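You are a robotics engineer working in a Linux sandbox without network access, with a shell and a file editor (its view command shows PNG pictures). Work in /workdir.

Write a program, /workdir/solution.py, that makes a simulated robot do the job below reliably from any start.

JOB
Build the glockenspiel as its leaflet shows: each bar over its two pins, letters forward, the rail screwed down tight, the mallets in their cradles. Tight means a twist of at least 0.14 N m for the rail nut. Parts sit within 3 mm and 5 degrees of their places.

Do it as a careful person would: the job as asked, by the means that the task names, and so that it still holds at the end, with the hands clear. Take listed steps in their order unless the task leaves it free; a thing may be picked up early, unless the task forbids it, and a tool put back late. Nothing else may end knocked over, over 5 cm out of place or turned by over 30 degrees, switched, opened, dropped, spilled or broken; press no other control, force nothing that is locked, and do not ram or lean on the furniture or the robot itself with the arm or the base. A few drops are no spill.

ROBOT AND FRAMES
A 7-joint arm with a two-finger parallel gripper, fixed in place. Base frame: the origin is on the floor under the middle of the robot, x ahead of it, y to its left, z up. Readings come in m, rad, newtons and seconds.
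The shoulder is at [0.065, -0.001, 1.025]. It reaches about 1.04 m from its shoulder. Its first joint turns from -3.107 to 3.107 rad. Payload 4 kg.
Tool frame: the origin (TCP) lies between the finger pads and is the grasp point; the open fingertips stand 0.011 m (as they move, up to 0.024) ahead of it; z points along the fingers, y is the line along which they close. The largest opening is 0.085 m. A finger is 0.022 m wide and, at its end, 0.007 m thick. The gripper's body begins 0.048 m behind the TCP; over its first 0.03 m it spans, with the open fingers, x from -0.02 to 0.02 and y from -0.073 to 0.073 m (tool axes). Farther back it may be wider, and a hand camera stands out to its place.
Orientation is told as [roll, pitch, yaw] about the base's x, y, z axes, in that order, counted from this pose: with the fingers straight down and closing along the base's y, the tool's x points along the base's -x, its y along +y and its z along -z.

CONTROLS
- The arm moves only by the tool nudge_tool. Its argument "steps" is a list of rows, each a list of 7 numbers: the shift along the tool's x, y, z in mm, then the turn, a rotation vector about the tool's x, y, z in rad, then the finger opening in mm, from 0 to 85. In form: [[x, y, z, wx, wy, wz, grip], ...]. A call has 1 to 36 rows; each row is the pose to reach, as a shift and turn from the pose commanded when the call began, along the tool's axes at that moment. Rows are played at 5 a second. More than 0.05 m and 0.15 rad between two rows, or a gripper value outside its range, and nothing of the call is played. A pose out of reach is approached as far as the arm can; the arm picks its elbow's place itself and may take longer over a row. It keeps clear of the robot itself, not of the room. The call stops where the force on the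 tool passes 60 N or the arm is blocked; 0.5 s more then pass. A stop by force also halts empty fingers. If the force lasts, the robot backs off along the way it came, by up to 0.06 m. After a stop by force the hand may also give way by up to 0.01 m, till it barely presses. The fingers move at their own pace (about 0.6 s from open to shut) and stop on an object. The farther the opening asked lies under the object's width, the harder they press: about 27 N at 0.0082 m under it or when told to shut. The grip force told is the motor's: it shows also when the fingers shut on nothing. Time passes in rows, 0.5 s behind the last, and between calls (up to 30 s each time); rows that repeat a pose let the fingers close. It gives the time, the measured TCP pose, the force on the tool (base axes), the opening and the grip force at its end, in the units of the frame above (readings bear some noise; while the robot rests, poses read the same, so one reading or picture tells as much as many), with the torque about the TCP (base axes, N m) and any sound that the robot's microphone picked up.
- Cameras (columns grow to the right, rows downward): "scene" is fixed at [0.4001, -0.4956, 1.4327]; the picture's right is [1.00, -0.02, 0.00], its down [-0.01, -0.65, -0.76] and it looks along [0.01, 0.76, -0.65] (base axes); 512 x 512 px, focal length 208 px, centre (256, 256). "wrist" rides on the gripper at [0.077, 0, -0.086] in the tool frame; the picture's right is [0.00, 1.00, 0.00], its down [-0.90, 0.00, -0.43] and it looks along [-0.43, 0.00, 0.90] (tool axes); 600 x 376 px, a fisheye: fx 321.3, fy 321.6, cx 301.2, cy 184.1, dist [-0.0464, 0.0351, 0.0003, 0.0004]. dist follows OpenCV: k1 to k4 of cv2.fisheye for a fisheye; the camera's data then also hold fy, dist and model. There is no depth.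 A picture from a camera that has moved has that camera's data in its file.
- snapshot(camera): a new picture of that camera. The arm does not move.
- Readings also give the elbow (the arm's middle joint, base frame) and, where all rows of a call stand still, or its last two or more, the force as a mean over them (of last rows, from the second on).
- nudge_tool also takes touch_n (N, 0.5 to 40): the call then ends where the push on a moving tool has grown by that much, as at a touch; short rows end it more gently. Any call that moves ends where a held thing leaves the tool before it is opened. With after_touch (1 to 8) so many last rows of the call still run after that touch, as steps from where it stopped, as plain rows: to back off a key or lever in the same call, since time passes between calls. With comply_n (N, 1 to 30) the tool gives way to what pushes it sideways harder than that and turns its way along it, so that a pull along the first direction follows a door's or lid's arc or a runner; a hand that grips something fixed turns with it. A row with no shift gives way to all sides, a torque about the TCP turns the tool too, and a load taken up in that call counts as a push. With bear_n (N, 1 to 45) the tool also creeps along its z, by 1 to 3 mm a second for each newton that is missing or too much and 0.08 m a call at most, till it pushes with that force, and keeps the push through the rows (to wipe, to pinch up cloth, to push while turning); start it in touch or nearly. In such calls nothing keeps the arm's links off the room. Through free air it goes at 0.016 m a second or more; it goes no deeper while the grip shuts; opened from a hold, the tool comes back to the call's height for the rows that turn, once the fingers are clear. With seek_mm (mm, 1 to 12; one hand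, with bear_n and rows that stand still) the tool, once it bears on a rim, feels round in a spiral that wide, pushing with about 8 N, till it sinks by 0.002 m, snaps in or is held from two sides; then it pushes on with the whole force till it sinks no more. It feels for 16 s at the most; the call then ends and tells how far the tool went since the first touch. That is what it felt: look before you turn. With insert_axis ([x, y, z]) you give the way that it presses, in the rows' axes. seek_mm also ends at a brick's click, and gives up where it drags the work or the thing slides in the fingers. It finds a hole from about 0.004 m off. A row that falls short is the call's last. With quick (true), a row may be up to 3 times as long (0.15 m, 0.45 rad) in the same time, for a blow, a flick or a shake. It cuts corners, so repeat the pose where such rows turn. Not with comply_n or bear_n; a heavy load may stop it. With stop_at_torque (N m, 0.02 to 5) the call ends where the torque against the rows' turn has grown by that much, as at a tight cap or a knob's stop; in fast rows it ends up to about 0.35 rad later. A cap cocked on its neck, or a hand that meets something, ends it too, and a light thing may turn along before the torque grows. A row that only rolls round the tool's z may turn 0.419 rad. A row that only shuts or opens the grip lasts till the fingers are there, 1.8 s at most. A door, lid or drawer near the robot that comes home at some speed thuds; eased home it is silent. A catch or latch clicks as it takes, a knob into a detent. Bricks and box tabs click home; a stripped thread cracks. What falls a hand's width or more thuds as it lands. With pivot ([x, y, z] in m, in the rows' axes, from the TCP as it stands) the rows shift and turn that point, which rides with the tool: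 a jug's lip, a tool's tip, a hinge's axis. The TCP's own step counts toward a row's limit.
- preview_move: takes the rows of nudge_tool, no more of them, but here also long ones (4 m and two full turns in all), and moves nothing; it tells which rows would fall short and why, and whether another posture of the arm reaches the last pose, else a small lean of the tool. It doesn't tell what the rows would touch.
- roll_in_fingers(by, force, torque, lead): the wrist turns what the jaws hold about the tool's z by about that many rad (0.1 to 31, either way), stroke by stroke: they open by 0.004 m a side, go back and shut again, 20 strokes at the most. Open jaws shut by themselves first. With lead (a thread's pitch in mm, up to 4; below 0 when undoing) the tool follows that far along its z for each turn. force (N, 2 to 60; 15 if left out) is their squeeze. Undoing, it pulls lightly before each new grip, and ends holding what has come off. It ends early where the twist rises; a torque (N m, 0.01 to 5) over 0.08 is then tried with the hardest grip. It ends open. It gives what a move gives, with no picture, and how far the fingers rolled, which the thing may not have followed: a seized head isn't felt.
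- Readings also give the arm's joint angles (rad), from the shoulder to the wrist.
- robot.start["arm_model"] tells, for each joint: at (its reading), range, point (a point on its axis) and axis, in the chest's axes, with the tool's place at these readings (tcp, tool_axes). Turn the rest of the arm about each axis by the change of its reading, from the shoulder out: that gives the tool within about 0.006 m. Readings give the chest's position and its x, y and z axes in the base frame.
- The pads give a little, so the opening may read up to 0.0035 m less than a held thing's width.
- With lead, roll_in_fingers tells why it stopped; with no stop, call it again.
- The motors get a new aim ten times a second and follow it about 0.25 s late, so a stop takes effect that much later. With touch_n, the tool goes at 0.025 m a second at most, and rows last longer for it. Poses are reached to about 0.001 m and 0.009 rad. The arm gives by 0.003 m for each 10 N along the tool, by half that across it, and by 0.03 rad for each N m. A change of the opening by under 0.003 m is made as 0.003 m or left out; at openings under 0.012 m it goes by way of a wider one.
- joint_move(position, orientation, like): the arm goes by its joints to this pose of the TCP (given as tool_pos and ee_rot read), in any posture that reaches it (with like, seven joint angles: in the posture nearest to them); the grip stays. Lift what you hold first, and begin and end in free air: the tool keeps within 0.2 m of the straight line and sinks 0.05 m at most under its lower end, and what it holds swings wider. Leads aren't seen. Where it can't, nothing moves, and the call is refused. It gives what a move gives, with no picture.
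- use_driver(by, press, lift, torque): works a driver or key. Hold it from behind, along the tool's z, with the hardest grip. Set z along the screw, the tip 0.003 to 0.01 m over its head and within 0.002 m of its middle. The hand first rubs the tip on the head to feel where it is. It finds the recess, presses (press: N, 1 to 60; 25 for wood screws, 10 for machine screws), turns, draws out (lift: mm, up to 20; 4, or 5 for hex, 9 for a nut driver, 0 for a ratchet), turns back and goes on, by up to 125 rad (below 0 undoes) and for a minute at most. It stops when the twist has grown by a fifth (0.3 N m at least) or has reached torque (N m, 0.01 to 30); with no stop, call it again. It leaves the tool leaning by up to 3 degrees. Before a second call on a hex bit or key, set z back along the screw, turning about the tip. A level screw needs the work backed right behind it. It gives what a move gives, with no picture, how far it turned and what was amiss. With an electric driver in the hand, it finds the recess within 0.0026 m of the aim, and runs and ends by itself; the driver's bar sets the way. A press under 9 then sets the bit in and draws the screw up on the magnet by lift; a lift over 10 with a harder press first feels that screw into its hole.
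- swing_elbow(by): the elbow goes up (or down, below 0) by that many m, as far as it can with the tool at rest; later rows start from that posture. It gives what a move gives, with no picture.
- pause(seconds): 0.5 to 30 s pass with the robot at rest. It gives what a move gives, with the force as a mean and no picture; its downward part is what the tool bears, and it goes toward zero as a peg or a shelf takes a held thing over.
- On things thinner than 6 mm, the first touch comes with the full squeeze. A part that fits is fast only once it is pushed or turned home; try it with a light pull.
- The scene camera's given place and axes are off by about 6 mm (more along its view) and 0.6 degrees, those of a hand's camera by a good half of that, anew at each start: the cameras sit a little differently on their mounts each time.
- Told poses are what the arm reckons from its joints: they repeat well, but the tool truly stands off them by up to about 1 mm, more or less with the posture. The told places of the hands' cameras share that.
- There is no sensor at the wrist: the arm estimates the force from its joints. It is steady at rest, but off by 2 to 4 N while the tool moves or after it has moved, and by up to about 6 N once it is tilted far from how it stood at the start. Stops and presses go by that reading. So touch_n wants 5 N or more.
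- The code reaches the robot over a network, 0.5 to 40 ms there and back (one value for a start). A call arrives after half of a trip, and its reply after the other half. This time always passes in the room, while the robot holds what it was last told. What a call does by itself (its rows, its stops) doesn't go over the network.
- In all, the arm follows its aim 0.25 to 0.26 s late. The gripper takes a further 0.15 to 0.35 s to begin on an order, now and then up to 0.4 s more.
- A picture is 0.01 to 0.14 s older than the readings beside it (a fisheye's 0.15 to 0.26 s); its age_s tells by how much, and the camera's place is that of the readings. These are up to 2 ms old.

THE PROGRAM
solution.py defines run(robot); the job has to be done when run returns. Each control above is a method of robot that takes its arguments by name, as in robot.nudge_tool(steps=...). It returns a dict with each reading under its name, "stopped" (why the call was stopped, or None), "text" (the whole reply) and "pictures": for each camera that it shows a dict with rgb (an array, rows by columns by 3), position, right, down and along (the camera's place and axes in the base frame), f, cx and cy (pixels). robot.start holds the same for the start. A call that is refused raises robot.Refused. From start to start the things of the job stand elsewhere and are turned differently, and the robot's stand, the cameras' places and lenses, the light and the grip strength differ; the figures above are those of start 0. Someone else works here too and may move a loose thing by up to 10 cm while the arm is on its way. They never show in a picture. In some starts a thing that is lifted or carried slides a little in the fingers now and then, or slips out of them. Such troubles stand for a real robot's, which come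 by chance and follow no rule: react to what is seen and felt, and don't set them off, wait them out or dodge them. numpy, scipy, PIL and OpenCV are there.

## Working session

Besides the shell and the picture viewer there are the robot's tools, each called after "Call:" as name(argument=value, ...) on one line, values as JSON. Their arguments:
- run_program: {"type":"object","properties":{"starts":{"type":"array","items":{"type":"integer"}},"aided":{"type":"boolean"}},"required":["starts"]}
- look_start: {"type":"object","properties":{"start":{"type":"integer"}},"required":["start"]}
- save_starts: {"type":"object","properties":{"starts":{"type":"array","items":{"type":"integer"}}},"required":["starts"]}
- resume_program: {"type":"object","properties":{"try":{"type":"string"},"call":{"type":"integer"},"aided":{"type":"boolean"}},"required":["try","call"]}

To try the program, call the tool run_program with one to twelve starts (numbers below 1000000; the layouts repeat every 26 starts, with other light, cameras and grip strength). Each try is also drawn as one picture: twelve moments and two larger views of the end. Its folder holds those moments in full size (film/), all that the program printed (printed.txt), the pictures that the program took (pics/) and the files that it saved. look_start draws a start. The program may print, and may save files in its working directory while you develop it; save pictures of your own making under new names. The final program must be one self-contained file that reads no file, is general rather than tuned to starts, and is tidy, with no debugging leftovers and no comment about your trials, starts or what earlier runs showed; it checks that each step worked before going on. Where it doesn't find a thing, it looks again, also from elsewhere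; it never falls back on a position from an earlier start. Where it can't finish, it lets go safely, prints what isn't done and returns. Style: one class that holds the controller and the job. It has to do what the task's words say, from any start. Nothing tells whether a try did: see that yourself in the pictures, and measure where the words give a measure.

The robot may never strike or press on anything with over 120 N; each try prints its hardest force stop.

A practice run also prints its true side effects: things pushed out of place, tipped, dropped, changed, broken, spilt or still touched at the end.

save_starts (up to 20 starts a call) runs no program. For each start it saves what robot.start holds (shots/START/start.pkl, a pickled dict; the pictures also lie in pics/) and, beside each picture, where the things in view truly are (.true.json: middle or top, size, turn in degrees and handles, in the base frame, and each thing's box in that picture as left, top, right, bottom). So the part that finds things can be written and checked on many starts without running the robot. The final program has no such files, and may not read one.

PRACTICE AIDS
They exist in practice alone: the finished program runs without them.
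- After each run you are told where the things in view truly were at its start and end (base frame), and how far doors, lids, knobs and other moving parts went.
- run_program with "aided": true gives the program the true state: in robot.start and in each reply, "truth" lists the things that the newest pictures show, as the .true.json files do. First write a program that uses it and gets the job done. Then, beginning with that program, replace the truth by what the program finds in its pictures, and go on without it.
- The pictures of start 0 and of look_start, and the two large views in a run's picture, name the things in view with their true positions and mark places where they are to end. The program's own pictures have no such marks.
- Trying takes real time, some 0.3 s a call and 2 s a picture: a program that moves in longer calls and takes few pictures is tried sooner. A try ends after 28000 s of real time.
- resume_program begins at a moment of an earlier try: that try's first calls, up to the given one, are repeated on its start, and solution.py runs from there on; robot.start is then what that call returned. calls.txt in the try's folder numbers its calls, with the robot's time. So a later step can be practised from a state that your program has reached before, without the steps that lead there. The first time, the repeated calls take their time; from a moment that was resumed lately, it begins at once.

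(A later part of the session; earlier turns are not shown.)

```bash
cd /workdir; R=$(ls -d runs/* | tail -1); echo $R; cut -c1-210 $R/printed.txt | grep -v '^at\|^open\|^hover' | head -75
```

```text
runs/007_start0
touch t 9.4 tool [  0.76 -58.97  36.2 ] [180.    -0.23  90.01] F [1.5, -0.2, 2.7] T [-0.02, 0.2, -0.05] w 0.0252 0.0 stopped in row 9: the force on the tool changed by as much as was asked; the commanded pos []
0 0.0
touch t 13.8 tool [ -0.39 -57.56  38.  ] [180.   -11.52  89.96] F [0.9, 1.0, 3.4] T [-0.3, 0.14, 0.0] w 0.0252 0.0 stopped in row 7: the force on the tool changed by as much as was asked; the commanded pos []
0.2 0.09702617749618447
touch t 18.5 tool [ -0.16 -59.75  38.4 ] [-180.    -24.98   90.18] F [1.1, 1.0, 4.1] T [-0.33, 0.25, 0.05] w 0.0252 0.1 stopped in row 8: the force on the tool changed by as much as was asked; the commanded pos
0.44 -0.18032436564907606
touch t 23.6 tool [  0.43 -71.7   36.1 ] [179.48 -48.82  90.36] F [2.1, 1.0, 4.3] T [-0.53, 0.35, 0.09] w 0.0252 0.1 stopped in row 8: the force on the tool changed by as much as was asked; the commanded pos []
0.85 -0.13567658695978757
bar 0 [301.73 426.47 743.22] [-0.000e+00 -4.000e-02  4.377e+01] 1.0
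gripped t 31.4 tool [-275.43 -105.38   41.6 ] [-1.7977e+02 -1.7000e-01  8.9440e+01] F [2.4, 1.75, 3.08] T [-0.27, 0.35, -0.11] w 0.0252 26.6  []
in hand moved [-0.25  0.98 -0.4 ] [-0.01 -0.28 -0.06] 0.9506172839506173 frame [-0.16 -0.04  0.78] [-0.02 -0.05  0.03] 0.9485714285714286
err [-0.31  0.8  12.18] [-0.09 -0.12  0.3 ]
down t 38.0 tool [-109.31   25.36   64.4 ] [-179.83    0.     90.59] F [1.56, 0.38, 1.64] T [-0.25, 0.0, 0.1] w 0.0247 26.5  []
err [-0.52  0.31  6.08] [-0.09 -0.12  0.3 ]
placed [-0.56  0.49  0.23] [ 0.03 -0.31 -0.  ] 0.9795918367346939
bar 1 [763.32 -36.83 743.33] [0.000e+00 2.000e-02 4.907e+01] 0.972972972972973
gripped t 48.3 tool [378.75 -97.87  41.7 ] [-179.77  -17.3    94.37] F [1.04, 2.46, 2.4] T [-0.44, 0.03, 0.04] w 0.0247 26.4  []
in hand moved [-0.32  0.57 -0.31] [-0.07 -0.35 -0.01] 0.953125 frame [0.21 0.2  0.78] [-0.13 -0.11  0.01] 0.9610027855153204
err [-0.38  0.51 12.36] [ 0.12  0.14 -0.11]
down t 57.2 tool [-77.97  31.97  64.  ] [-179.48  -16.67   89.78] F [2.59, 2.19, 2.13] T [-0.65, 0.39, -0.04] w 0.0247 25.9  []
err [0.02 0.25 6.17] [0.18 0.26 0.02]
placed [-0.43 -0.06  1.39] [ 0.03  0.04 -0.04] 0.9811320754716981
bar 2 [644.92  65.09 742.49] [ 0.   -0.12 49.06] 0.9733333333333334
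gripped t 67.2 tool [ 223.31 -114.67   39.3 ] [-1.7989e+02 -1.1000e-01  9.4540e+01] F [1.32, 0.86, 1.69] T [-0.2, 0.1, -0.21] w 0.0247 26.2  []
in hand moved [-0.24  0.53  1.01] [ 0.04 -0.26 -0.2 ] 0.8846153846153846 frame [-0.13  0.17  0.77] [ 0.08 -0.1   0.03] 0.9386666666666666
err [-0.62  0.22 12.2 ] [-0.14 -0.06  0.19]
down t 74.7 tool [-47.54  29.25  61.9 ] [1.7989e+02 1.1000e-01 9.0240e+01] F [2.28, 1.23, 1.05] T [-0.28, 0.28, -0.1] w 0.0247 26.2  []
err [-0.77  0.37  6.3 ] [-0.14 -0.06  0.07]
placed [-0.53  0.38  0.41] [ 0.08 -0.53  0.28] 0.9637681159420289
bar 3 [229.45 501.59 742.49] [-1.000e-02  1.000e-02  4.368e+01] 0.9805825242718447
gripped t 84.6 tool [-378.82 -104.8    43.8 ] [-179.83  -25.38   89.27] F [0.25, 2.36, 1.82] T [-0.41, 0.05, 0.04] w 0.0247 21.7  []
in hand moved [-0.2   0.2   1.06] [0.04 1.62 0.1 ] 0.9365079365079365 frame [-0.05  0.13  0.45] [-0.06 -0.1   0.07] 0.9413680781758957
err [-0.82  0.31 12.41] [0.21 0.26 0.15]
down t 92.8 tool [-16.15  29.92  65.6 ] [-179.71  -26.7    90.18] F [1.3, 1.99, 2.49] T [-0.44, 0.11, -0.13] w 0.0247 21.6  []
err [-0.32  0.35  6.21] [0.11 0.26 0.16]
placed [-0.29  0.34  0.94] [0.12 0.09 0.27] 0.9897959183673469
bar 4 [684.02  30.89 742.33] [ 0.000e+00 -2.000e-02  4.902e+01] 0.9833333333333333
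gripped t 102.5 tool [ 274.73 -107.33   40.9 ] [-179.71  -11.52   94.37] F [1.89, 0.89, 4.09] T [-0.33, 0.31, -0.14] w 0.0247 26.5  []
in hand moved [0.13 0.7  0.68] [-0.01  0.47  0.12] 0.9830508474576272 frame [ 0.09 -0.22  0.21] [ 0.02 -0.09  0.01] 0.9423728813559322
err [-0.33  0.61 11.99] [ 0.18 -0.17 -0.04]
down t 109.8 tool [14.92 35.69 63.1 ] [-179.48  -12.2    89.67] F [0.98, 1.05, 2.16] T [-0.35, 0.06, -0.02] w 0.0247 26.7  []
err [-0.11  0.41  5.99] [ 0.18 -0.17 -0.04]
placed [0.27 0.53 0.92] [ 0.14 -0.7  -0.47] 0.9491525423728814
bar 5 [337.33 388.35 742.42] [ 1.000e-02 -2.000e-02  4.371e+01] 0.9779411764705882
gripped t 118.9 tool [-222.88 -107.15   40.5 ] [-179.83    0.     89.15] F [2.04, 1.74, 2.74] T [-0.29, 0.3, -0.01] w 0.0247 26.7  []
in hand moved [-0.24  0.52  0.11] [ 0.06 -0.08 -0.01] 0.8734177215189873 frame [-0.08 -0.04  0.51] [-0.01  0.07 -0.06] 0.9571428571428572
err [-0.72  0.52 12.58] [ 0.04 -0.12  0.14]
down t 126.3 tool [45.4  34.45 63.4 ] [-179.71    0.     90.13] F [1.65, 1.97, 1.77] T [-0.43, 0.22, -0.16] w 0.0247 26.5  []
err [-0.37  0.58  5.78] [ 0.04 -0.12  0.14]
placed [-0.35  0.24 -0.12] [ 0.16 -0.5   0.33] 0.9485294117647058
bar 6 [723.46  -3.   743.89] [ 0.000e+00 -2.000e-02  4.916e+01] 0.9175257731958762
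gripped t 135.8 tool [ 326.7  -105.99   43.2 ] [-179.83  -25.32   94.54] F [2.2, 1.39, 3.55] T [-0.41, 0.26, -0.02] w 0.0247 21.1  []
in hand moved [0.02 0.62 1.76] [0.15 4.13 0.4 ] 0.98 frame [0.2  0.38 0.28] [0.01 0.03 0.09] 0.9708029197080292
err [-0.46  0.58 12.21] [0.13 0.2  0.19]
down t 143.9 tool [77.36 35.69 62.1 ] [-179.77  -29.28   89.67] F [1.7, 1.9, 3.87] T [-0.52, 0.46, 0.01] w 0.0247 21.1  []
err [-0.1   0.2   5.61] [0.08 0.2  0.16]
placed [ 0.21 -0.06  2.42] [-0.17  1.1  -0.54] 0.9883720930232558
bar 7 [265.2  463.49 742.01] [ 1.000e-02 -3.000e-02  4.371e+01] 0.984375
gripped t 154.0 tool [-327.26 -105.87   39.6 ] [ 1.800e+02 -1.100e-01  8.915e+01] F [-0.67, 0.55, 0.86] T [-0.15, -0.24, -0.02] w 0.0247 21.6  []
in hand moved [-0.6   0.66  0.07] [ 0.   -1.47 -0.17] 0.8289473684210527 frame [-0.29 -0.17 -0.11] [-0.02 -0.01 -0.07] 0.9051724137931034
err [-0.65  0.66 12.19] [ 0.19 -0.19  0.04]
down t 162.9 tool [107.89  37.64  62.  ] [-179.77    1.09   90.07] F [1.21, 0.78, 0.23] T [-0.27, 0.1, -0.08] w 0.0247 21.4  []
err [-0.39  0.45  5.79] [ 0.19 -0.3   0.04]
placed [ 0.8  -0.11  1.27] [ 0.25 -0.78  0.05] 0.9765625
```

```bash
cd /workdir; ls; ls dev; cat dev/p0_head.py
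```

```text
dev
pics
runs
shots
solution.py
start0
v
cam.py
crop.py
crop2.py
dbg.py
exp0.py
exp1.py
fing.py
geo.py
geo1.py
geo2.py
lib0.py
m3.py
mont.py
p0_head.py
p1_motion.py
truths.py
views0.pkl
"""Builds the glockenspiel: eight bars, the keeper rail, two nuts and two mallets.

Poses are 4 x 4 matrices in the base frame, lengths are metres. The axes of the instrument's
frame stand on the table under its middle: x runs from the long bars to the short ones, y from
the mallets to the rail. Parts are found as outlines in the pictures of the hand's camera, and
each is aimed from a picture that shows it in the fingers together with its place.
"""
import cv2
import numpy as np
from scipy import ndimage
from scipy.spatial.transform import Rotation

MM = 1e-3
UP = np.array([0.0, 0.0, 1.0])

# The kit. Bars are listed in the leaflet's order.
BAR_NAMES = ['red', 'orange', 'yellow', 'green', 'teal', 'blue', 'purple', 'pink']
BAR_HUES = np.array([2.0, 24.0, 46.0, 128.0, 177.0, 218.0, 275.0, 333.0])
BAR_LENGTHS = 0.15 * 2 ** (-np.array([0, 2, 4, 5, 7, 9, 11, 12]) / 24)
BAR_WIDTH, BAR_HEIGHT, BAR_HOLE = 25 * MM, 5 * MM, 2.85 * MM
NODE = 0.276                      # a bar's holes lie this share of its length from its middle
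PIN_X = (31 * np.arange(8) - 108.5) * MM
ROW_Y, FELT_Z, PIN_Z = 67.5 * MM, 32 * MM, 42 * MM
PLATE = np.array([159.7, 107.15, 12]) * MM
STUD_X, COLLAR_Z, STUD_Z = 146 * MM, 43 * MM, 62 * MM
RAIL_HALF, RAIL_HOLE = np.array([158, 9, 4]) * MM, 3.5 * MM
NUT_RADIUS, NUT_HEIGHT, NUT_BORE = 10 * MM, 12 * MM, 3.2 * MM
SHAFT_RADIUS, TAIL_X, HEAD_X, HEAD_RADIUS = 3.5 * MM, -100 * MM, 98 * MM, 9.5 * MM
CRADLE_Y, CRADLE_Z = (-65.5 * MM, -91.5 * MM), 25.5 * MM
MAT_Z, SLAT_Z, REST_MALLET_Z = 5 * MM, 15 * MM, 22 * MM
TABLE_Z = 0.725                   # first guess of a table's height; it is measured

# The hand.
WRIST_TO_TCP, ARM_LENGTH = 0.3095, 0.735
MOUNT_PLACE, MOUNT_ANGLES = (0.0768, 0.0, -0.0866), (-0.445, 0.0, np.pi / 2)
PAD_HALF, PAD_THICKNESS = 11 * MM, 7 * MM


def pose(place=(0, 0, 0), turn=(0, 0, 0)):
    """A pose from a place and a rotation vector or matrix."""
    out = np.eye(4)
    out[:3, :3] = turn if np.ndim(turn) == 2 else Rotation.from_rotvec(turn).as_matrix()
    out[:3, 3] = place
    return out


def flat(place, yaw=0.0):
    return pose(place, (0, 0, yaw))


def inv(a):
    return pose(-a[:3, 3] @ a[:3, :3], a[:3, :3].T)


def apply(a, points):
    return np.asarray(points) @ a[:3, :3].T + a[:3, 3]


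def shifted(a, by):
    return pose(a[:3, 3] + by, a[:3, :3])


def rotvec(a):
    return Rotation.from_matrix(a[:3, :3]).as_rotvec()


def gap(a, b):
    """The distance and the angle between two poses."""
    d = inv(a) @ b
    return np.linalg.norm(d[:3, 3]), np.linalg.norm(rotvec(d))


def blend(a, b, share):
    d = inv(a) @ b
    return a @ pose(d[:3, 3] * share, rotvec(d) * share)


def yaw_of(a):
    return np.arctan2(a[1, 0], a[0, 0])


def tilt_of(a):
    return np.arccos(np.clip(abs(a[2, 2]), 0, 1))


def wrap(angle):
    return (angle + np.pi) % (2 * np.pi) - np.pi


def unit(v):
    v = np.asarray(v, float)
    return v / (np.linalg.norm(v, axis=-1, keepdims=True) + 1e-12)


def hand(place, heading, lean=0.0):
    """A tool pose with the camera on the side `heading` and the fingers leaning that way."""
    ahead = np.array([np.cos(heading), np.sin(heading), 0.0])
    x = np.cos(lean) * ahead + np.sin(lean) * UP
    z = np.sin(lean) * ahead - np.cos(lean) * UP
    return pose(place, np.column_stack([x, np.cross(z, x), z]))


def tip_length(opening):
    """How far the fingertips stand ahead of the TCP at an opening."""
    return np.interp(opening / MM, [0, 12, 25, 35, 45, 60, 85], [24.2, 24.6, 24.2, 23.4, 22.2, 19.1, 11.3]) * MM


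# Outlines are rows of: point, tangent, outward direction, colour change going outward (0: any).

def marks(points, tangents, outward, tint=(0, 0, 0)):
    return np.hstack(np.broadcast_arrays(np.atleast_2d(points), tangents, outward, np.asarray(tint, float)))


def line(a, b, outward, tint=(0, 0, 0), step=4 * MM, least=6):
    a, b = np.asarray(a, float), np.asarray(b, float)
    length = np.linalg.norm(b - a)
    spare = min(1.5 * MM / length, 0.3)
    share = np.linspace(spare, 1 - spare, max(least, int(length / step)))[:, None]
    return marks(a + share * (b - a), unit(b - a), unit(outward), tint)


def ring(centre, radius, tint=(0, 0, 0), angles=np.arange(12) * np.pi / 6):
    out = np.column_stack([np.cos(angles), np.sin(angles), 0 * angles])
    return marks(np.asarray(centre) + radius * out, np.cross(UP, out), out, tint)


def box_outline(eye, place, half, tint=(0, 0, 0), step=4 * MM):
    """The silhouette of a box with the pose `place`, as seen from `eye`."""
    eye, axes, rows = apply(inv(place), eye), np.eye(3), []
    for along, i, j in ((0, 1, 2), (1, 0, 2), (2, 0, 1)):
        for si in (-1, 1):
            for sj in (-1, 1):
                if (si * eye[i] > half[i]) != (sj * eye[j] > half[j]) and half[along] > 3 * MM:
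                    middle = si * half[i] * axes[i] + sj * half[j] * axes[j]
                    ends = apply(place, [middle - half[along] * axes[along], middle + half[along] * axes[along]])
                    rows.append(line(*ends, place[:3, :3] @ (si * axes[i] + sj * axes[j]), tint, step))
    return np.vstack(rows)


def rod_outline(eye, a, b, radius, tint=(0, 0, 0), least=3):
    a, b = np.asarray(a, float), np.asarray(b, float)
    side = unit(np.cross(b - a, eye - a))
    return np.vstack([line(a + s * radius * side, b + s * radius * side, s * side, tint, least=least) for s in (-1, 1)])


def ball_outline(eye, centre, radius, away, tint=(0, 0, 0), spread=1.2, count=7):
    """The part of a ball's silhouette that faces `away`."""
    sight = unit(np.asarray(centre) - eye)
    side = unit(np.cross(sight, away))
    angles = np.linspace(-spread, spread, count)[:, None]
    out = np.cos(angles) * np.cross(side, sight) + np.sin(angles) * side
    return marks(centre + radius * out, np.cross(sight, out), out, tint)


def post_outline(eye, foot, radius, height, tint=(0, 0, 0), top=None, count=7):
    """An upright cylinder: the near rim of its foot, its sides and a 'round' or 'flat' top."""
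    foot = np.asarray(foot, float)
    arc = np.arctan2(*(eye - foot)[1::-1]) + np.linspace(-1.3, 1.3, count)
    rows = [ring(foot, radius, tint, arc), rod_outline(eye, foot, foot + height * UP, radius, tint, least=2)]
    if top == 'round':
        rows.append(ball_outline(eye, foot + height * UP, radius, UP, tint, count=count))
    elif top == 'flat':
        rows.append(ring(foot + height * UP, radius, tint, arc + np.pi))
    return np.vstack(rows)


def frame_outline(eye):
    rows = [box_outline(eye, flat((0, ROW_Y, FELT_Z - 0.65 * MM)), np.array([125.85, 4.92, 0.65]) * MM, (0.3, 1, 0)),
            box_outline(eye, flat((0, -2.57 * MM, FELT_Z - 0.65 * MM), 0.1138), np.array([128.65, 5.87, 0.65]) * MM,
                        (0.3, 1, 0)),
            box_outline(eye, flat((0, 0, PLATE[2] / 2)), PLATE * (1, 1, 0.5), (-0.7, 0, 0.7))]
    for x, length in zip(PIN_X, BAR_LENGTHS):
        for y in (ROW_Y, ROW_Y - 2 * NODE * length):
            rows.append(post_outline(eye, (x, y, FELT_Z + 0.6 * MM), 2 * MM, 7.25 * MM, (1, 0, 0), 'round', 4))
    for x in (-STUD_X, STUD_X):
        rows.append(post_outline(eye, (x, ROW_Y, 30.8 * MM), 6.65 * MM, 12 * MM, (-0.3, -0.3, 1)))
    return np.vstack(rows)


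def bar_outline(eye, index):
    """A bar has its origin in its middle and its letter at the end toward -x."""
    length = BAR_LENGTHS[index]
    top = np.sign(eye[2]) * BAR_HEIGHT / 2
    holes = [ring((s * NODE * length, 0, top), BAR_HOLE) for s in (-1, 1)]
    return np.vstack([box_outline(eye, pose(), np.array([length, BAR_WIDTH, BAR_HEIGHT]) / 2, step=2.5 * MM)] + holes)


def rail_outline(eye):
    holes = [ring((s * STUD_X, 0, RAIL_HALF[2]), RAIL_HOLE) for s in (-1, 1)]
    return np.vstack([box_outline(eye, pose(), RAIL_HALF)] + holes)


def nut_outline(eye):
    return np.vstack([post_outline(eye, (0, 0, -NUT_HEIGHT / 2), NUT_RADIUS, NUT_HEIGHT, top='flat', count=12),
                      ring((0, 0, NUT_HEIGHT / 2), NUT_BORE, (0.6, 0.6, 0.6), np.arange(20) * np.pi / 10)])


def mallet_outline(eye):
    axis = np.array([1.0, 0, 0])
    neck = (HEAD_X - HEAD_RADIUS + 0.6 * MM) * axis
    return np.vstack([rod_outline(eye, TAIL_X * axis, neck, SHAFT_RADIUS),
                      ball_outline(eye, HEAD_X * axis, HEAD_RADIUS, axis, spread=2.3, count=24),
                      ball_outline(eye, (TAIL_X + SHAFT_RADIUS) * axis, SHAFT_RADIUS, -axis, spread=0.5, count=4)])


def box_points(half, step):
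    """Points along the edges of a box."""
    rows = []
    for along, i, j in ((0, 1, 2), (1, 0, 2), (2, 0, 1)):
        run = np.linspace(-1, 1, max(2, int(2 * half[along] / step) + 2))
        for si in (-1, 1):
            for sj in (-1, 1):
                edge = np.zeros((len(run), 3))
                edge[:, along], edge[:, i], edge[:, j] = run, si, sj
                rows.append(edge * half)
    return np.vstack(rows)


def span(low, high):
    """A box, as pose and half sizes, from two corners in millimetres."""
    low, high = np.array(low) * MM, np.array(high) * MM
    return pose((low + high) / 2), np.abs(high - low) / 2


def finger_boxes(opening):
    """Boxes round the pads, fingers, knuckles and palm, in the tool's axes."""
    w, tip, boxes = opening / 2 / MM, tip_length(opening) / MM, [span((-22, -73, -80), (22, 73, -48))]
    for s in (-1, 1):
        boxes += [span((-11, s * w, tip - 38), (11, s * (w + 7), tip)),
                  span((-8, s * (w + 7), tip - 40), (8, s * (w + 13), tip - 3)),
                  span((-19, s * (w + 1), -60), (19, s * (w + 34), tip - 41))]
    return boxes
```

```bash
cd /workdir; cat dev/p1_motion.py; cat dev/dbg.py; cat dev/exp0.py; cat dev/exp1.py
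```

```text
class Builder:
    """The controller of the arm, its sight, and the job."""

    def __init__(self, robot):
        self.robot = robot
        self.reading = robot.start
        self.aim = self.tool                  # the pose that the arm was last told to hold
        self.opening = min(self.reading['width'], 0.085)
        arm = robot.start['arm_model']
        self.shoulder = np.array(robot.start['chest position']) + [*arm['point'][0][:2], arm['point'][1][2]]
        self.mount = pose(MOUNT_PLACE, Rotation.from_euler('xyz', MOUNT_ANGLES).as_matrix())
        self.trim = pose()                    # the camera's true pose in its told pose
        self.frame = None

    # ---------------------------------------------------------------- moving

    @property
    def tool(self):
        turn = Rotation.from_euler('xyz', self.reading['ee_rot']).as_matrix() @ np.diag([-1.0, 1.0, -1.0])
        return pose(self.reading['tool_pos'], turn)

    def stretch(self, tool):
        """The distance from the shoulder to the wrist that a tool pose needs."""
        return np.linalg.norm(tool[:3, 3] - WRIST_TO_TCP * tool[:3, 2] - self.shoulder)

    def bearing(self, place):
        return np.arctan2(place[1] - self.shoulder[1], place[0] - self.shoulder[0])

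    def play(self, poses, opening=None, **options):
        """Goes through poses, one a row. Returns why the arm stopped early, if it did."""
        if opening is not None:
            self.opening = opening
        for first in range(0, len(poses), 36):
            part, start = poses[first:first + 36], self.aim
            rows = [[*(d[:3, 3] / MM).tolist(), *rotvec(d).tolist(), float(self.opening / MM)]
                    for d in (inv(start) @ p for p in part)]
            self.reading = self.robot.nudge_tool(steps=rows, **options)
            distance, angle = gap(part[-1], self.tool)
            if self.reading['stopped'] or distance > 2.5 * MM or angle > 0.025:
                self.aim = self.tool
                return self.reading['stopped'] or 'fell short'
            self.aim = part[-1]
        return None

    @staticmethod
    def rows(a, b, step=0.04, turn=0.12):
        distance, angle = gap(a, b)
        count = int(max(1, np.ceil(distance / step), np.ceil(angle / turn)))
        return [blend(a, b, k / count) for k in range(1, count + 1)]

    def move(self, *targets, opening=None, step=0.04, rest=1, **options):
        """Goes straight from pose to pose."""
        poses = [self.aim]
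        for target in targets:
            poses += self.rows(poses[-1], target, step, min(0.12, 4 * step))
        return self.play(poses[1:] + poses[-1:] * rest, opening, **options)

    def set_fingers(self, opening):
        self.play([self.aim] * 4, opening)

    # ---------------------------------------------------------------- seeing

    def view_of(self, picture):
        axes = Rotation.from_matrix(np.column_stack([picture[k] for k in ('right', 'down', 'along')])).as_matrix()
        told = pose(picture['position'], axes)
        return dict(picture, image=np.asarray(picture['rgb'], np.float32), told=told, camera=told @ self.trim,
                    tool=told @ inv(self.mount), opening=self.reading['width'])

    def look(self):
        return self.view_of(self.robot.snapshot(camera='wrist')['pictures']['wrist'])

    @staticmethod
    def project(view, points):
        q = apply(inv(view['camera']), points)
        radius = np.hypot(q[..., 0], q[..., 1]) + 1e-12
        if 'dist' in view:
            angle = np.minimum(np.arctan2(radius, q[..., 2]), 1.6)
            scale = angle * np.polyval([*view['dist'][::-1], 1], angle ** 2) / radius
        else:
            scale = 1 / np.maximum(q[..., 2], 1e-3)
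        return np.stack([view['f'] * scale * q[..., 0] + view['cx'],
                         view.get('fy', view['f']) * scale * q[..., 1] + view['cy']], -1)

    def free_mask(self, view, hidden=()):
        """Where the picture shows neither the gripper nor one of the hidden boxes."""
        mask = np.zeros(view['image'].shape[:2], np.uint8)
        mask[3:-3, 3:-3] = 1
        boxes = list(hidden)
        if 'dist' in view:
            boxes += [(view['tool'] @ place, half) for place, half in finger_boxes(view['opening'])]
        for place, half in boxes:
            points = apply(place, box_points(half, 0.02))
            pixels = self.project(view, points).astype(np.float32)
            hull = np.round(cv2.convexHull(pixels) * 4).astype(np.int32)
            cv2.fillConvexPoly(mask, hull, 0, shift=2)
            cv2.polylines(mask, [hull], True, 0, 5, shift=2)
        return mask

    @staticmethod
    def sample(image, pixels, mode=cv2.INTER_LINEAR):
        grid = np.ascontiguousarray(pixels, np.float32)
        out = cv2.remap(image, grid if grid.ndim == 3 else grid[:, None], None, mode)
        return out if grid.ndim == 3 else out[:, 0]

    def edges(self, view, outline, place, reach, mask):
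        """Seeks each point of an outline within `reach` pixels across its edge.

        Returns the points, the pixels that each moves outward for a metre along the base's
        axes, the pixels by which its edge lies farther out, and the edge's contrast.
        """
        rows = outline(apply(inv(place), view['camera'][:3, 3]))
        points = apply(place, rows[:, :3])
        pixels = self.project(view, points)
        seen = self.sample(mask, pixels, cv2.INTER_NEAREST) > 0
        if not seen.any():
            return np.zeros((0, 3)), np.zeros((0, 3)), np.zeros(0), np.zeros(0)
        rows, points, pixels = rows[seen], points[seen], pixels[seen]
        slopes = np.stack([self.project(view, points + 1e-5 * axis) - pixels for axis in np.eye(3)], -1) / 1e-5
        along = unit(np.einsum('nij,nj->ni', slopes, rows[:, 3:6] @ place[:3, :3].T))
        across = along[:, ::-1] * (1, -1)
        across *= np.sign(np.einsum('ni,nij,nj->n', across, slopes, rows[:, 6:9] @ place[:3, :3].T))[:, None]
        steps = np.arange(-reach - 1, reach + 1.01, 0.25)
        run = pixels[:, None] + steps[None, :, None] * across[:, None]
        profile = sum(self.sample(view['image'], run + s * along[:, None], cv2.INTER_CUBIC) for s in (-0.8, 0, 0.8)) / 3
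        change, steps, tint = profile[:, 6:] - profile[:, :-6], steps[3:-3], rows[:, 9:]
        contrast = np.where(tint.any(1)[:, None], np.einsum('nsc,nc->ns', change, tint), np.linalg.norm(change, axis=2))
        before, here, after = contrast[:, :-2], contrast[:, 1:-1], contrast[:, 2:]
        peaks = np.where((here > before) & (here >= after), here, 0)
        best = np.arange(len(rows)), np.argmax(peaks * np.exp(-0.5 * (steps[1:-1] / reach) ** 2), 1)
        bend = np.minimum(before[best] - 2 * here[best] + after[best], -1e-6)
        offset = steps[1:-1][best[1]] + 0.25 * np.clip(0.5 * (before[best] - after[best]) / bend, -0.5, 0.5)
        return points, np.einsum('ni,nij->nj', across, slopes), offset, np.maximum(peaks[best], 0)

    @staticmethod
    def weights(offset, contrast, reach):
        """Faint edges and outliers count for less."""
        return contrast ** 2 / (contrast ** 2 + 64) / (1 + (offset / max(0.5, reach / 3)) ** 2) ** 2 / 0.5 ** 2

    def fit(self, views, outline, place, slack, reaches=(8, 5, 3, 2, 1.5), hidden=()):
        """Fits a thing's pose to its edges. `slack` is how far the pose may be off, along and
        about the thing's own axes. Returns the pose and the share of its outline that was found."""
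        masks = [self.free_mask(view, hidden) for view in views]
        start, prior = place, np.diag(1 / np.maximum(slack, 1e-6) ** 2)
        for reach in reaches:
            found = [self.edges(view, outline, place, reach, mask) for view, mask in zip(views, masks)]
            points, slopes, offset, contrast = (np.concatenate(part) for part in zip(*found))
            if len(points) < 12:
                return place, 0.0
            jacobian = np.hstack([slopes @ place[:3, :3], np.cross(points - place[:3, 3], slopes) @ place[:3, :3]])
            drift = inv(start) @ place
            step = np.zeros(6)
            for widen in (4, 2, 1, 1):
                weighted = jacobian.T * self.weights(offset - jacobian @ step, contrast, reach * widen)
                step = np.linalg.solve(weighted @ jacobian + prior,
                                       weighted @ offset - prior @ np.r_[drift[:3, 3], rotvec(drift)])
            place = place @ pose(step[:3], step[3:])
        return place, float(np.mean((np.abs(offset - jacobian @ step) < 0.8) & (contrast > 5)))



import pickle, time
def fmt(a):
    e=Rotation.from_matrix(a[:3,:3]).as_euler('xyz')
    return f"{np.round(a[:3,3]*1e3,2)} {np.round(np.degrees(e),2)}"
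def draw(b,view,things,scale=2):
    im=cv2.resize((255*(view['image'][...,::-1]/255)**0.7).astype(np.uint8),None,fx=scale,fy=scale,interpolation=cv2.INTER_CUBIC)
    for outline,place in things:
        P=apply(place,outline(apply(inv(place),view['camera'][:3,3]))[:,:3])
        for u in b.project(view,P):
            u=(u+.5)*scale-.5
            if abs(u).max()<5000: cv2.circle(im,(int(u[0]*16),int(u[1]*16)),12,(0,255,0),-1,cv2.LINE_AA,4)
    return im
def state(b,tag=''):
    r=b.reading
    print(tag,'t',r['time_s'],'tool',fmt(inv(b.frame)@b.tool) if b.frame is not None else r['tool_pos'],'F',r.get('mean force',r['ft_force']),'T',r['ft_torque'],'w',r['width'],r['gripper_force'],(r['stopped'] or '')[:90],[l for l in r['text'].split('\n') if ':' not in l or l.startswith(('sound','heard','roll'))])
HE=pose(np.array([0.65,0.29,3.59])*MM,np.array([2.03,-6.16,-0.65])*MM)
S3=np.array([5*MM,5*MM,1*MM,0.003,0.003,0.1])
def grip_pose(point,heading,lean,opening):
    # lowest pad corner at point
    T=hand((0,0,0),heading,lean); c=np.array([-PAD_HALF*np.clip(lean/0.3,0,1),0,tip_length(opening)])
    T[:3,3]=np.array(point)-T[:3,:3]@c
    T[2,3]+=point[2]-min(apply(T,[[s*PAD_HALF,0,tip_length(opening)] for s in (-1,1)])[:,2])
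    return T
def setup(robot):
    b=Builder(robot); b.trim=HE; b.frame=flat((0.5691,0.3044,0.7245),np.radians(-45.46)); return b
def do_bar(b,i,xy,yaw,lean,depth=0.0):
    F=b.frame; H=yaw_of(F)+np.pi/2
    B=flat((*xy,0.7245+SLAT_Z+BAR_HEIGHT/2),np.radians(yaw+90)); ol=lambda e:bar_outline(e,i)
    G=grip_pose(B[:3,3]-UP*(BAR_HEIGHT/2+depth),yaw_of(B),lean,0.025)
    hi=lambda T:pose((*T[:2,3],0.83),T[:3,:3])
    b.move(hi(b.aim),hi(G),shifted(G,UP*0.03),opening=0.037,rest=2); v=b.look()
    B,q=b.fit([v],ol,B,S3); print('bar',i,fmt(B),q)
    G=grip_pose(B[:3,3]-UP*(BAR_HEIGHT/2+depth),yaw_of(B),lean,0.025)
    b.move(G,step=0.008); state(b,'at'); b.set_fingers(0.0165); state(b,'gripped')
    held=inv(b.tool)@B
    goal=F@flat((PIN_X[i],ROW_Y-NODE*BAR_LENGTHS[i],FELT_Z+BAR_HEIGHT/2),np.pi/2)
    T=shifted(goal,UP*0.014)@inv(held)
    b.move(hi(b.aim),hi(T),T,step=0.025,rest=2); state(b,'hover'); v=b.look()
    B2,q=b.fit([v],ol,v['tool']@held,np.array([3*MM,3*MM,3*MM,0.01,0.1,0.05]))
    hid=[(B2,np.array([BAR_LENGTHS[i],BAR_WIDTH,BAR_HEIGHT])/2)]+[(F@flat((PIN_X[k],ROW_Y-NODE*BAR_LENGTHS[k],FELT_Z+BAR_HEIGHT/2),np.pi/2),np.array([BAR_LENGTHS[k],BAR_WIDTH,BAR_HEIGHT])/2) for k in range(i)]
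    F2,q2=b.fit([v],frame_outline,F,np.array([2*MM,2*MM,1*MM,0.002,0.002,0.02]),hidden=hid)
    print('in hand moved',fmt(inv(v['tool']@held)@B2),q,'frame',fmt(inv(F)@F2),q2)
    cv2.imwrite(f'hover{i}.png',draw(b,v,[(ol,B2),(frame_outline,F2)]))
    held=inv(b.tool)@B2
    goal=F2@inv(F)@goal
    b.move(shifted(goal,UP*0.012)@inv(held),step=0.004); print('err',fmt(inv(goal)@b.tool@held))
    b.move(shifted(goal,UP*(0.0058+depth))@inv(held),step=0.0015,touch_n=5,rest=2); state(b,'down'); print('err',fmt(inv(goal)@b.tool@held))
    b.set_fingers(0.031); state(b,'open'); b.move(shifted(b.aim,UP*0.02),step=0.01,rest=2)
    v=b.look(); B3,q=b.fit([v],ol,goal,np.array([3*MM,3*MM,3*MM,0.02,0.1,0.05])); print('placed',fmt(inv(goal)@B3),q)
    cv2.imwrite(f'placed{i}.png',draw(b,v,[(ol,B3)]))
BARS=[((0.301,0.427),-46),((0.763,-0.037),-41),((0.645,0.065),-41),((0.229,0.502),-46),((0.684,0.031),-41),((0.337,0.389),-46),((0.724,-0.003),-41),((0.265,0.465),-46)]
def run(robot):
    b=setup(robot); F=b.frame; H=yaw_of(F)+np.pi/2
    b.reading=robot.joint_move(position=list(apply(F,(0,-0.08,0.3))),orientation=[0,0,H-np.pi],like=[0.5,0.6,0,1.3,0,1.3,0.3]); b.aim=b.tool
    for lean in (0,0.2,0.44,0.85):
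        G=grip_pose(apply(F,(0,-0.06,0.012)),H,lean,0.025)
        b.move(shifted(G,UP*0.03),shifted(G,UP*0.004),opening=0.025,rest=2); b.move(shifted(G,-UP*0.008),step=0.001,touch_n=5); state(b,'touch'); print(lean,(b.tool[2,3]-G[2,3])*1e3)
        b.move(shifted(G,UP*0.03))
    for i,lean in enumerate([0,0.3,0,0.44,0.2,0,0.44,0]):
        do_bar(b,i,*BARS[i],lean)
```

```bash
cd /workdir; cat dev/truths.py; cat dev/mont.py; cat shots/0/pics/000_scene.true.json | head -c 3500
```

```text
import json,numpy as np
def truth(s):
    T={}
    for c in ['scene','wrist']:
        for t in json.load(open(f'/workdir/shots/{s}/pics/000_{c}.true.json'))['things']:
            T[(t['name'],tuple(t['centre']))]=t
    return list(T.values())
if __name__=='__main__':
  for s in range(26):
    T=truth(s); F=[t for t in T if t['name']=='glockenspiel frame'][0]
    y=np.radians(F['yaw']); u=np.array([np.cos(y),np.sin(y)]); f=np.array([-u[1],u[0]]); c=np.array(F['centre'][:2])
    d=lambda p: round(float(np.hypot(p[0]-0.06,p[1])),3)
    loc=lambda p: (round(float((np.array(p[:2])-c)@u),3),round(float((np.array(p[:2])-c)@f),3))
    print(s,'studs',d(c-0.15*u+0.075*f),d(c+0.15*u+0.075*f),'bars',max(d(t['centre']) for t in T if t['name']=='tone bar'),'mal',[d(t['centre']) for t in T if t['name']=='mallet'],'nuts',[(d(t['centre']),loc(t['centre'])) for t in T if t['name']=='rail nut'],[loc(t['centre']) for t in T if 'leaf' in t['name']])
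import sys,pickle,cv2,numpy as np
def load(f):
    if f.endswith('.pkl'):
        d=pickle.load(open(f,'rb')); return d['pic']['rgb'][...,::-1].copy()
    return cv2.imread(f)
def mont(out,files,cols=2,scale=1.5,flip=False):
    ims=[]
    for f in files:
        im=load(f)
        if flip: im=im[::-1,::-1].copy()
        im=cv2.resize(im,None,fx=scale,fy=scale,interpolation=cv2.INTER_CUBIC)
        cv2.putText(im,f.split('/')[-1],(5,18),0,0.6,(0,255,255),2); ims.append(im)
    h=max(i.shape[0] for i in ims); w=max(i.shape[1] for i in ims)
    ims=[cv2.copyMakeBorder(i,0,h-i.shape[0],0,w-i.shape[1],0) for i in ims]
    while len(ims)%cols: ims.append(ims[0]*0)
    cv2.imwrite(out,np.vstack([np.hstack(ims[i:i+cols]) for i in range(0,len(ims),cols)]))
if __name__=='__main__':
    mont(sys.argv[1],sys.argv[5:],int(sys.argv[2]),float(sys.argv[3]),int(sys.argv[4]))
{"time_s": 0.0, "things": [{"name": "glockenspiel frame", "centre": [0.569, 0.305, 0.756], "size": [0.32, 0.215, 0.062], "yaw": -45.0, "tilt": 0, "foot_top_z": [0.725, 0.787], "box": [251, 232, 327, 286]}, {"name": "tone bar", "centre": [0.301, 0.427, 0.742], "size": [0.025, 0.15, 0.005], "yaw": -46.0, "tilt": 0, "foot_top_z": [0.74, 0.745], "box": [225, 235, 248, 249]}, {"name": "tone bar", "centre": [0.763, -0.037, 0.742], "size": [0.025, 0.142, 0.005], "yaw": -41.0, "tilt": 0, "foot_top_z": [0.74, 0.745], "box": [340, 300, 360, 328]}, {"name": "tone bar", "centre": [0.645, 0.065, 0.742], "size": [0.025, 0.134, 0.005], "yaw": -41.0, "tilt": 0, "foot_top_z": [0.74, 0.745], "box": [303, 282, 324, 304]}, {"name": "tone bar", "centre": [0.229, 0.502, 0.742], "size": [0.025, 0.13, 0.005], "yaw": -46.0, "tilt": 0, "foot_top_z": [0.74, 0.745], "box": [215, 229, 235, 240]}, {"name": "tone bar", "centre": [0.684, 0.031, 0.742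], "size": [0.025, 0.123, 0.005], "yaw": -41.0, "tilt": 0, "foot_top_z": [0.74, 0.745], "box": [315, 288, 334, 310]}, {"name": "tone bar", "centre": [0.337, 0.389, 0.742], "size": [0.025, 0.116, 0.005], "yaw": -46.0, "tilt": 0, "foot_top_z": [0.74, 0.745], "box": [234, 240, 252, 252]}, {"name": "tone bar", "centre": [0.724, -0.003, 0.742], "size": [0.025, 0.109, 0.005], "yaw": -41.0, "tilt": 0, "foot_top_z": [0.74, 0.745], "box": [328, 296, 346, 317]}, {"name": "tone bar", "centre": [0.265, 0.465, 0.742], "size": [0.025, 0.106, 0.005], "yaw": -46.0, "tilt": 0, "foot_top_z": [0.74, 0.745], "box": [222, 233, 239, 243]}, {"name": "keeper rail", "centre": [0.43, 0.184, 0.729], "size": [0.316, 0.018, 0.008], "yaw": -48.0, "tilt": 0, "foot_top_z": [0.725, 0.733], "box": [239, 258, 289, 296]}, {"name": "mallet", "centre": [0.416, 0.568, 0.744], "size": [0.207, 0.019, 0.019], "yaw": -46.0, "tilt": 9, "foot_top_z": [0.733, 0.755], "box": [245, 221, 270, 235]}, {"name": "mallet", "centre": [0.825, 0.148, 0.744], "size": [0.207, 0.019, 0.019], "yaw": -41.0, "tilt": 9, "foot_top_z": [0.733, 0.755], "box": [328, 267, 373, 290]}, {"name": "rail nut", "centre": [0.323, 0.537, 0.736], "size": [0.02, 0.02, 0.012], "yaw": -44.0, "tilt": 0, "foot_top_z": [0.73, 0.742]}, {"name": "c six piano key", "centre": [0.086, 0.676, 0.794], "moves": "turns", "axis": [0.7, -0.71, 0.0], "pivot": [0.183, 0.772, 0.795], "now": -0.0, "shut_open": [0.0, 3.0]}, {"name": "b five piano key", "centre": [0.064, 0.684, 0.794], "moves": "turns", "axis": [0.7, -0.71, 0.0], "pivot": [0.167, 0.789, 0.795], "now": -0.0, "shut_open": [0.0, 3.0], "box": [193, 206, 212, 216]}, {"name": "a five piano key", "centre": [0.047, 0.702, 0.794], "moves": "turns", "axis": [0.7, -0.71, 0.0], "pivot": [0.15, 0.805, 0.795], "now":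 -0.0, "shut_open": [0.0, 3.0]}]}
```

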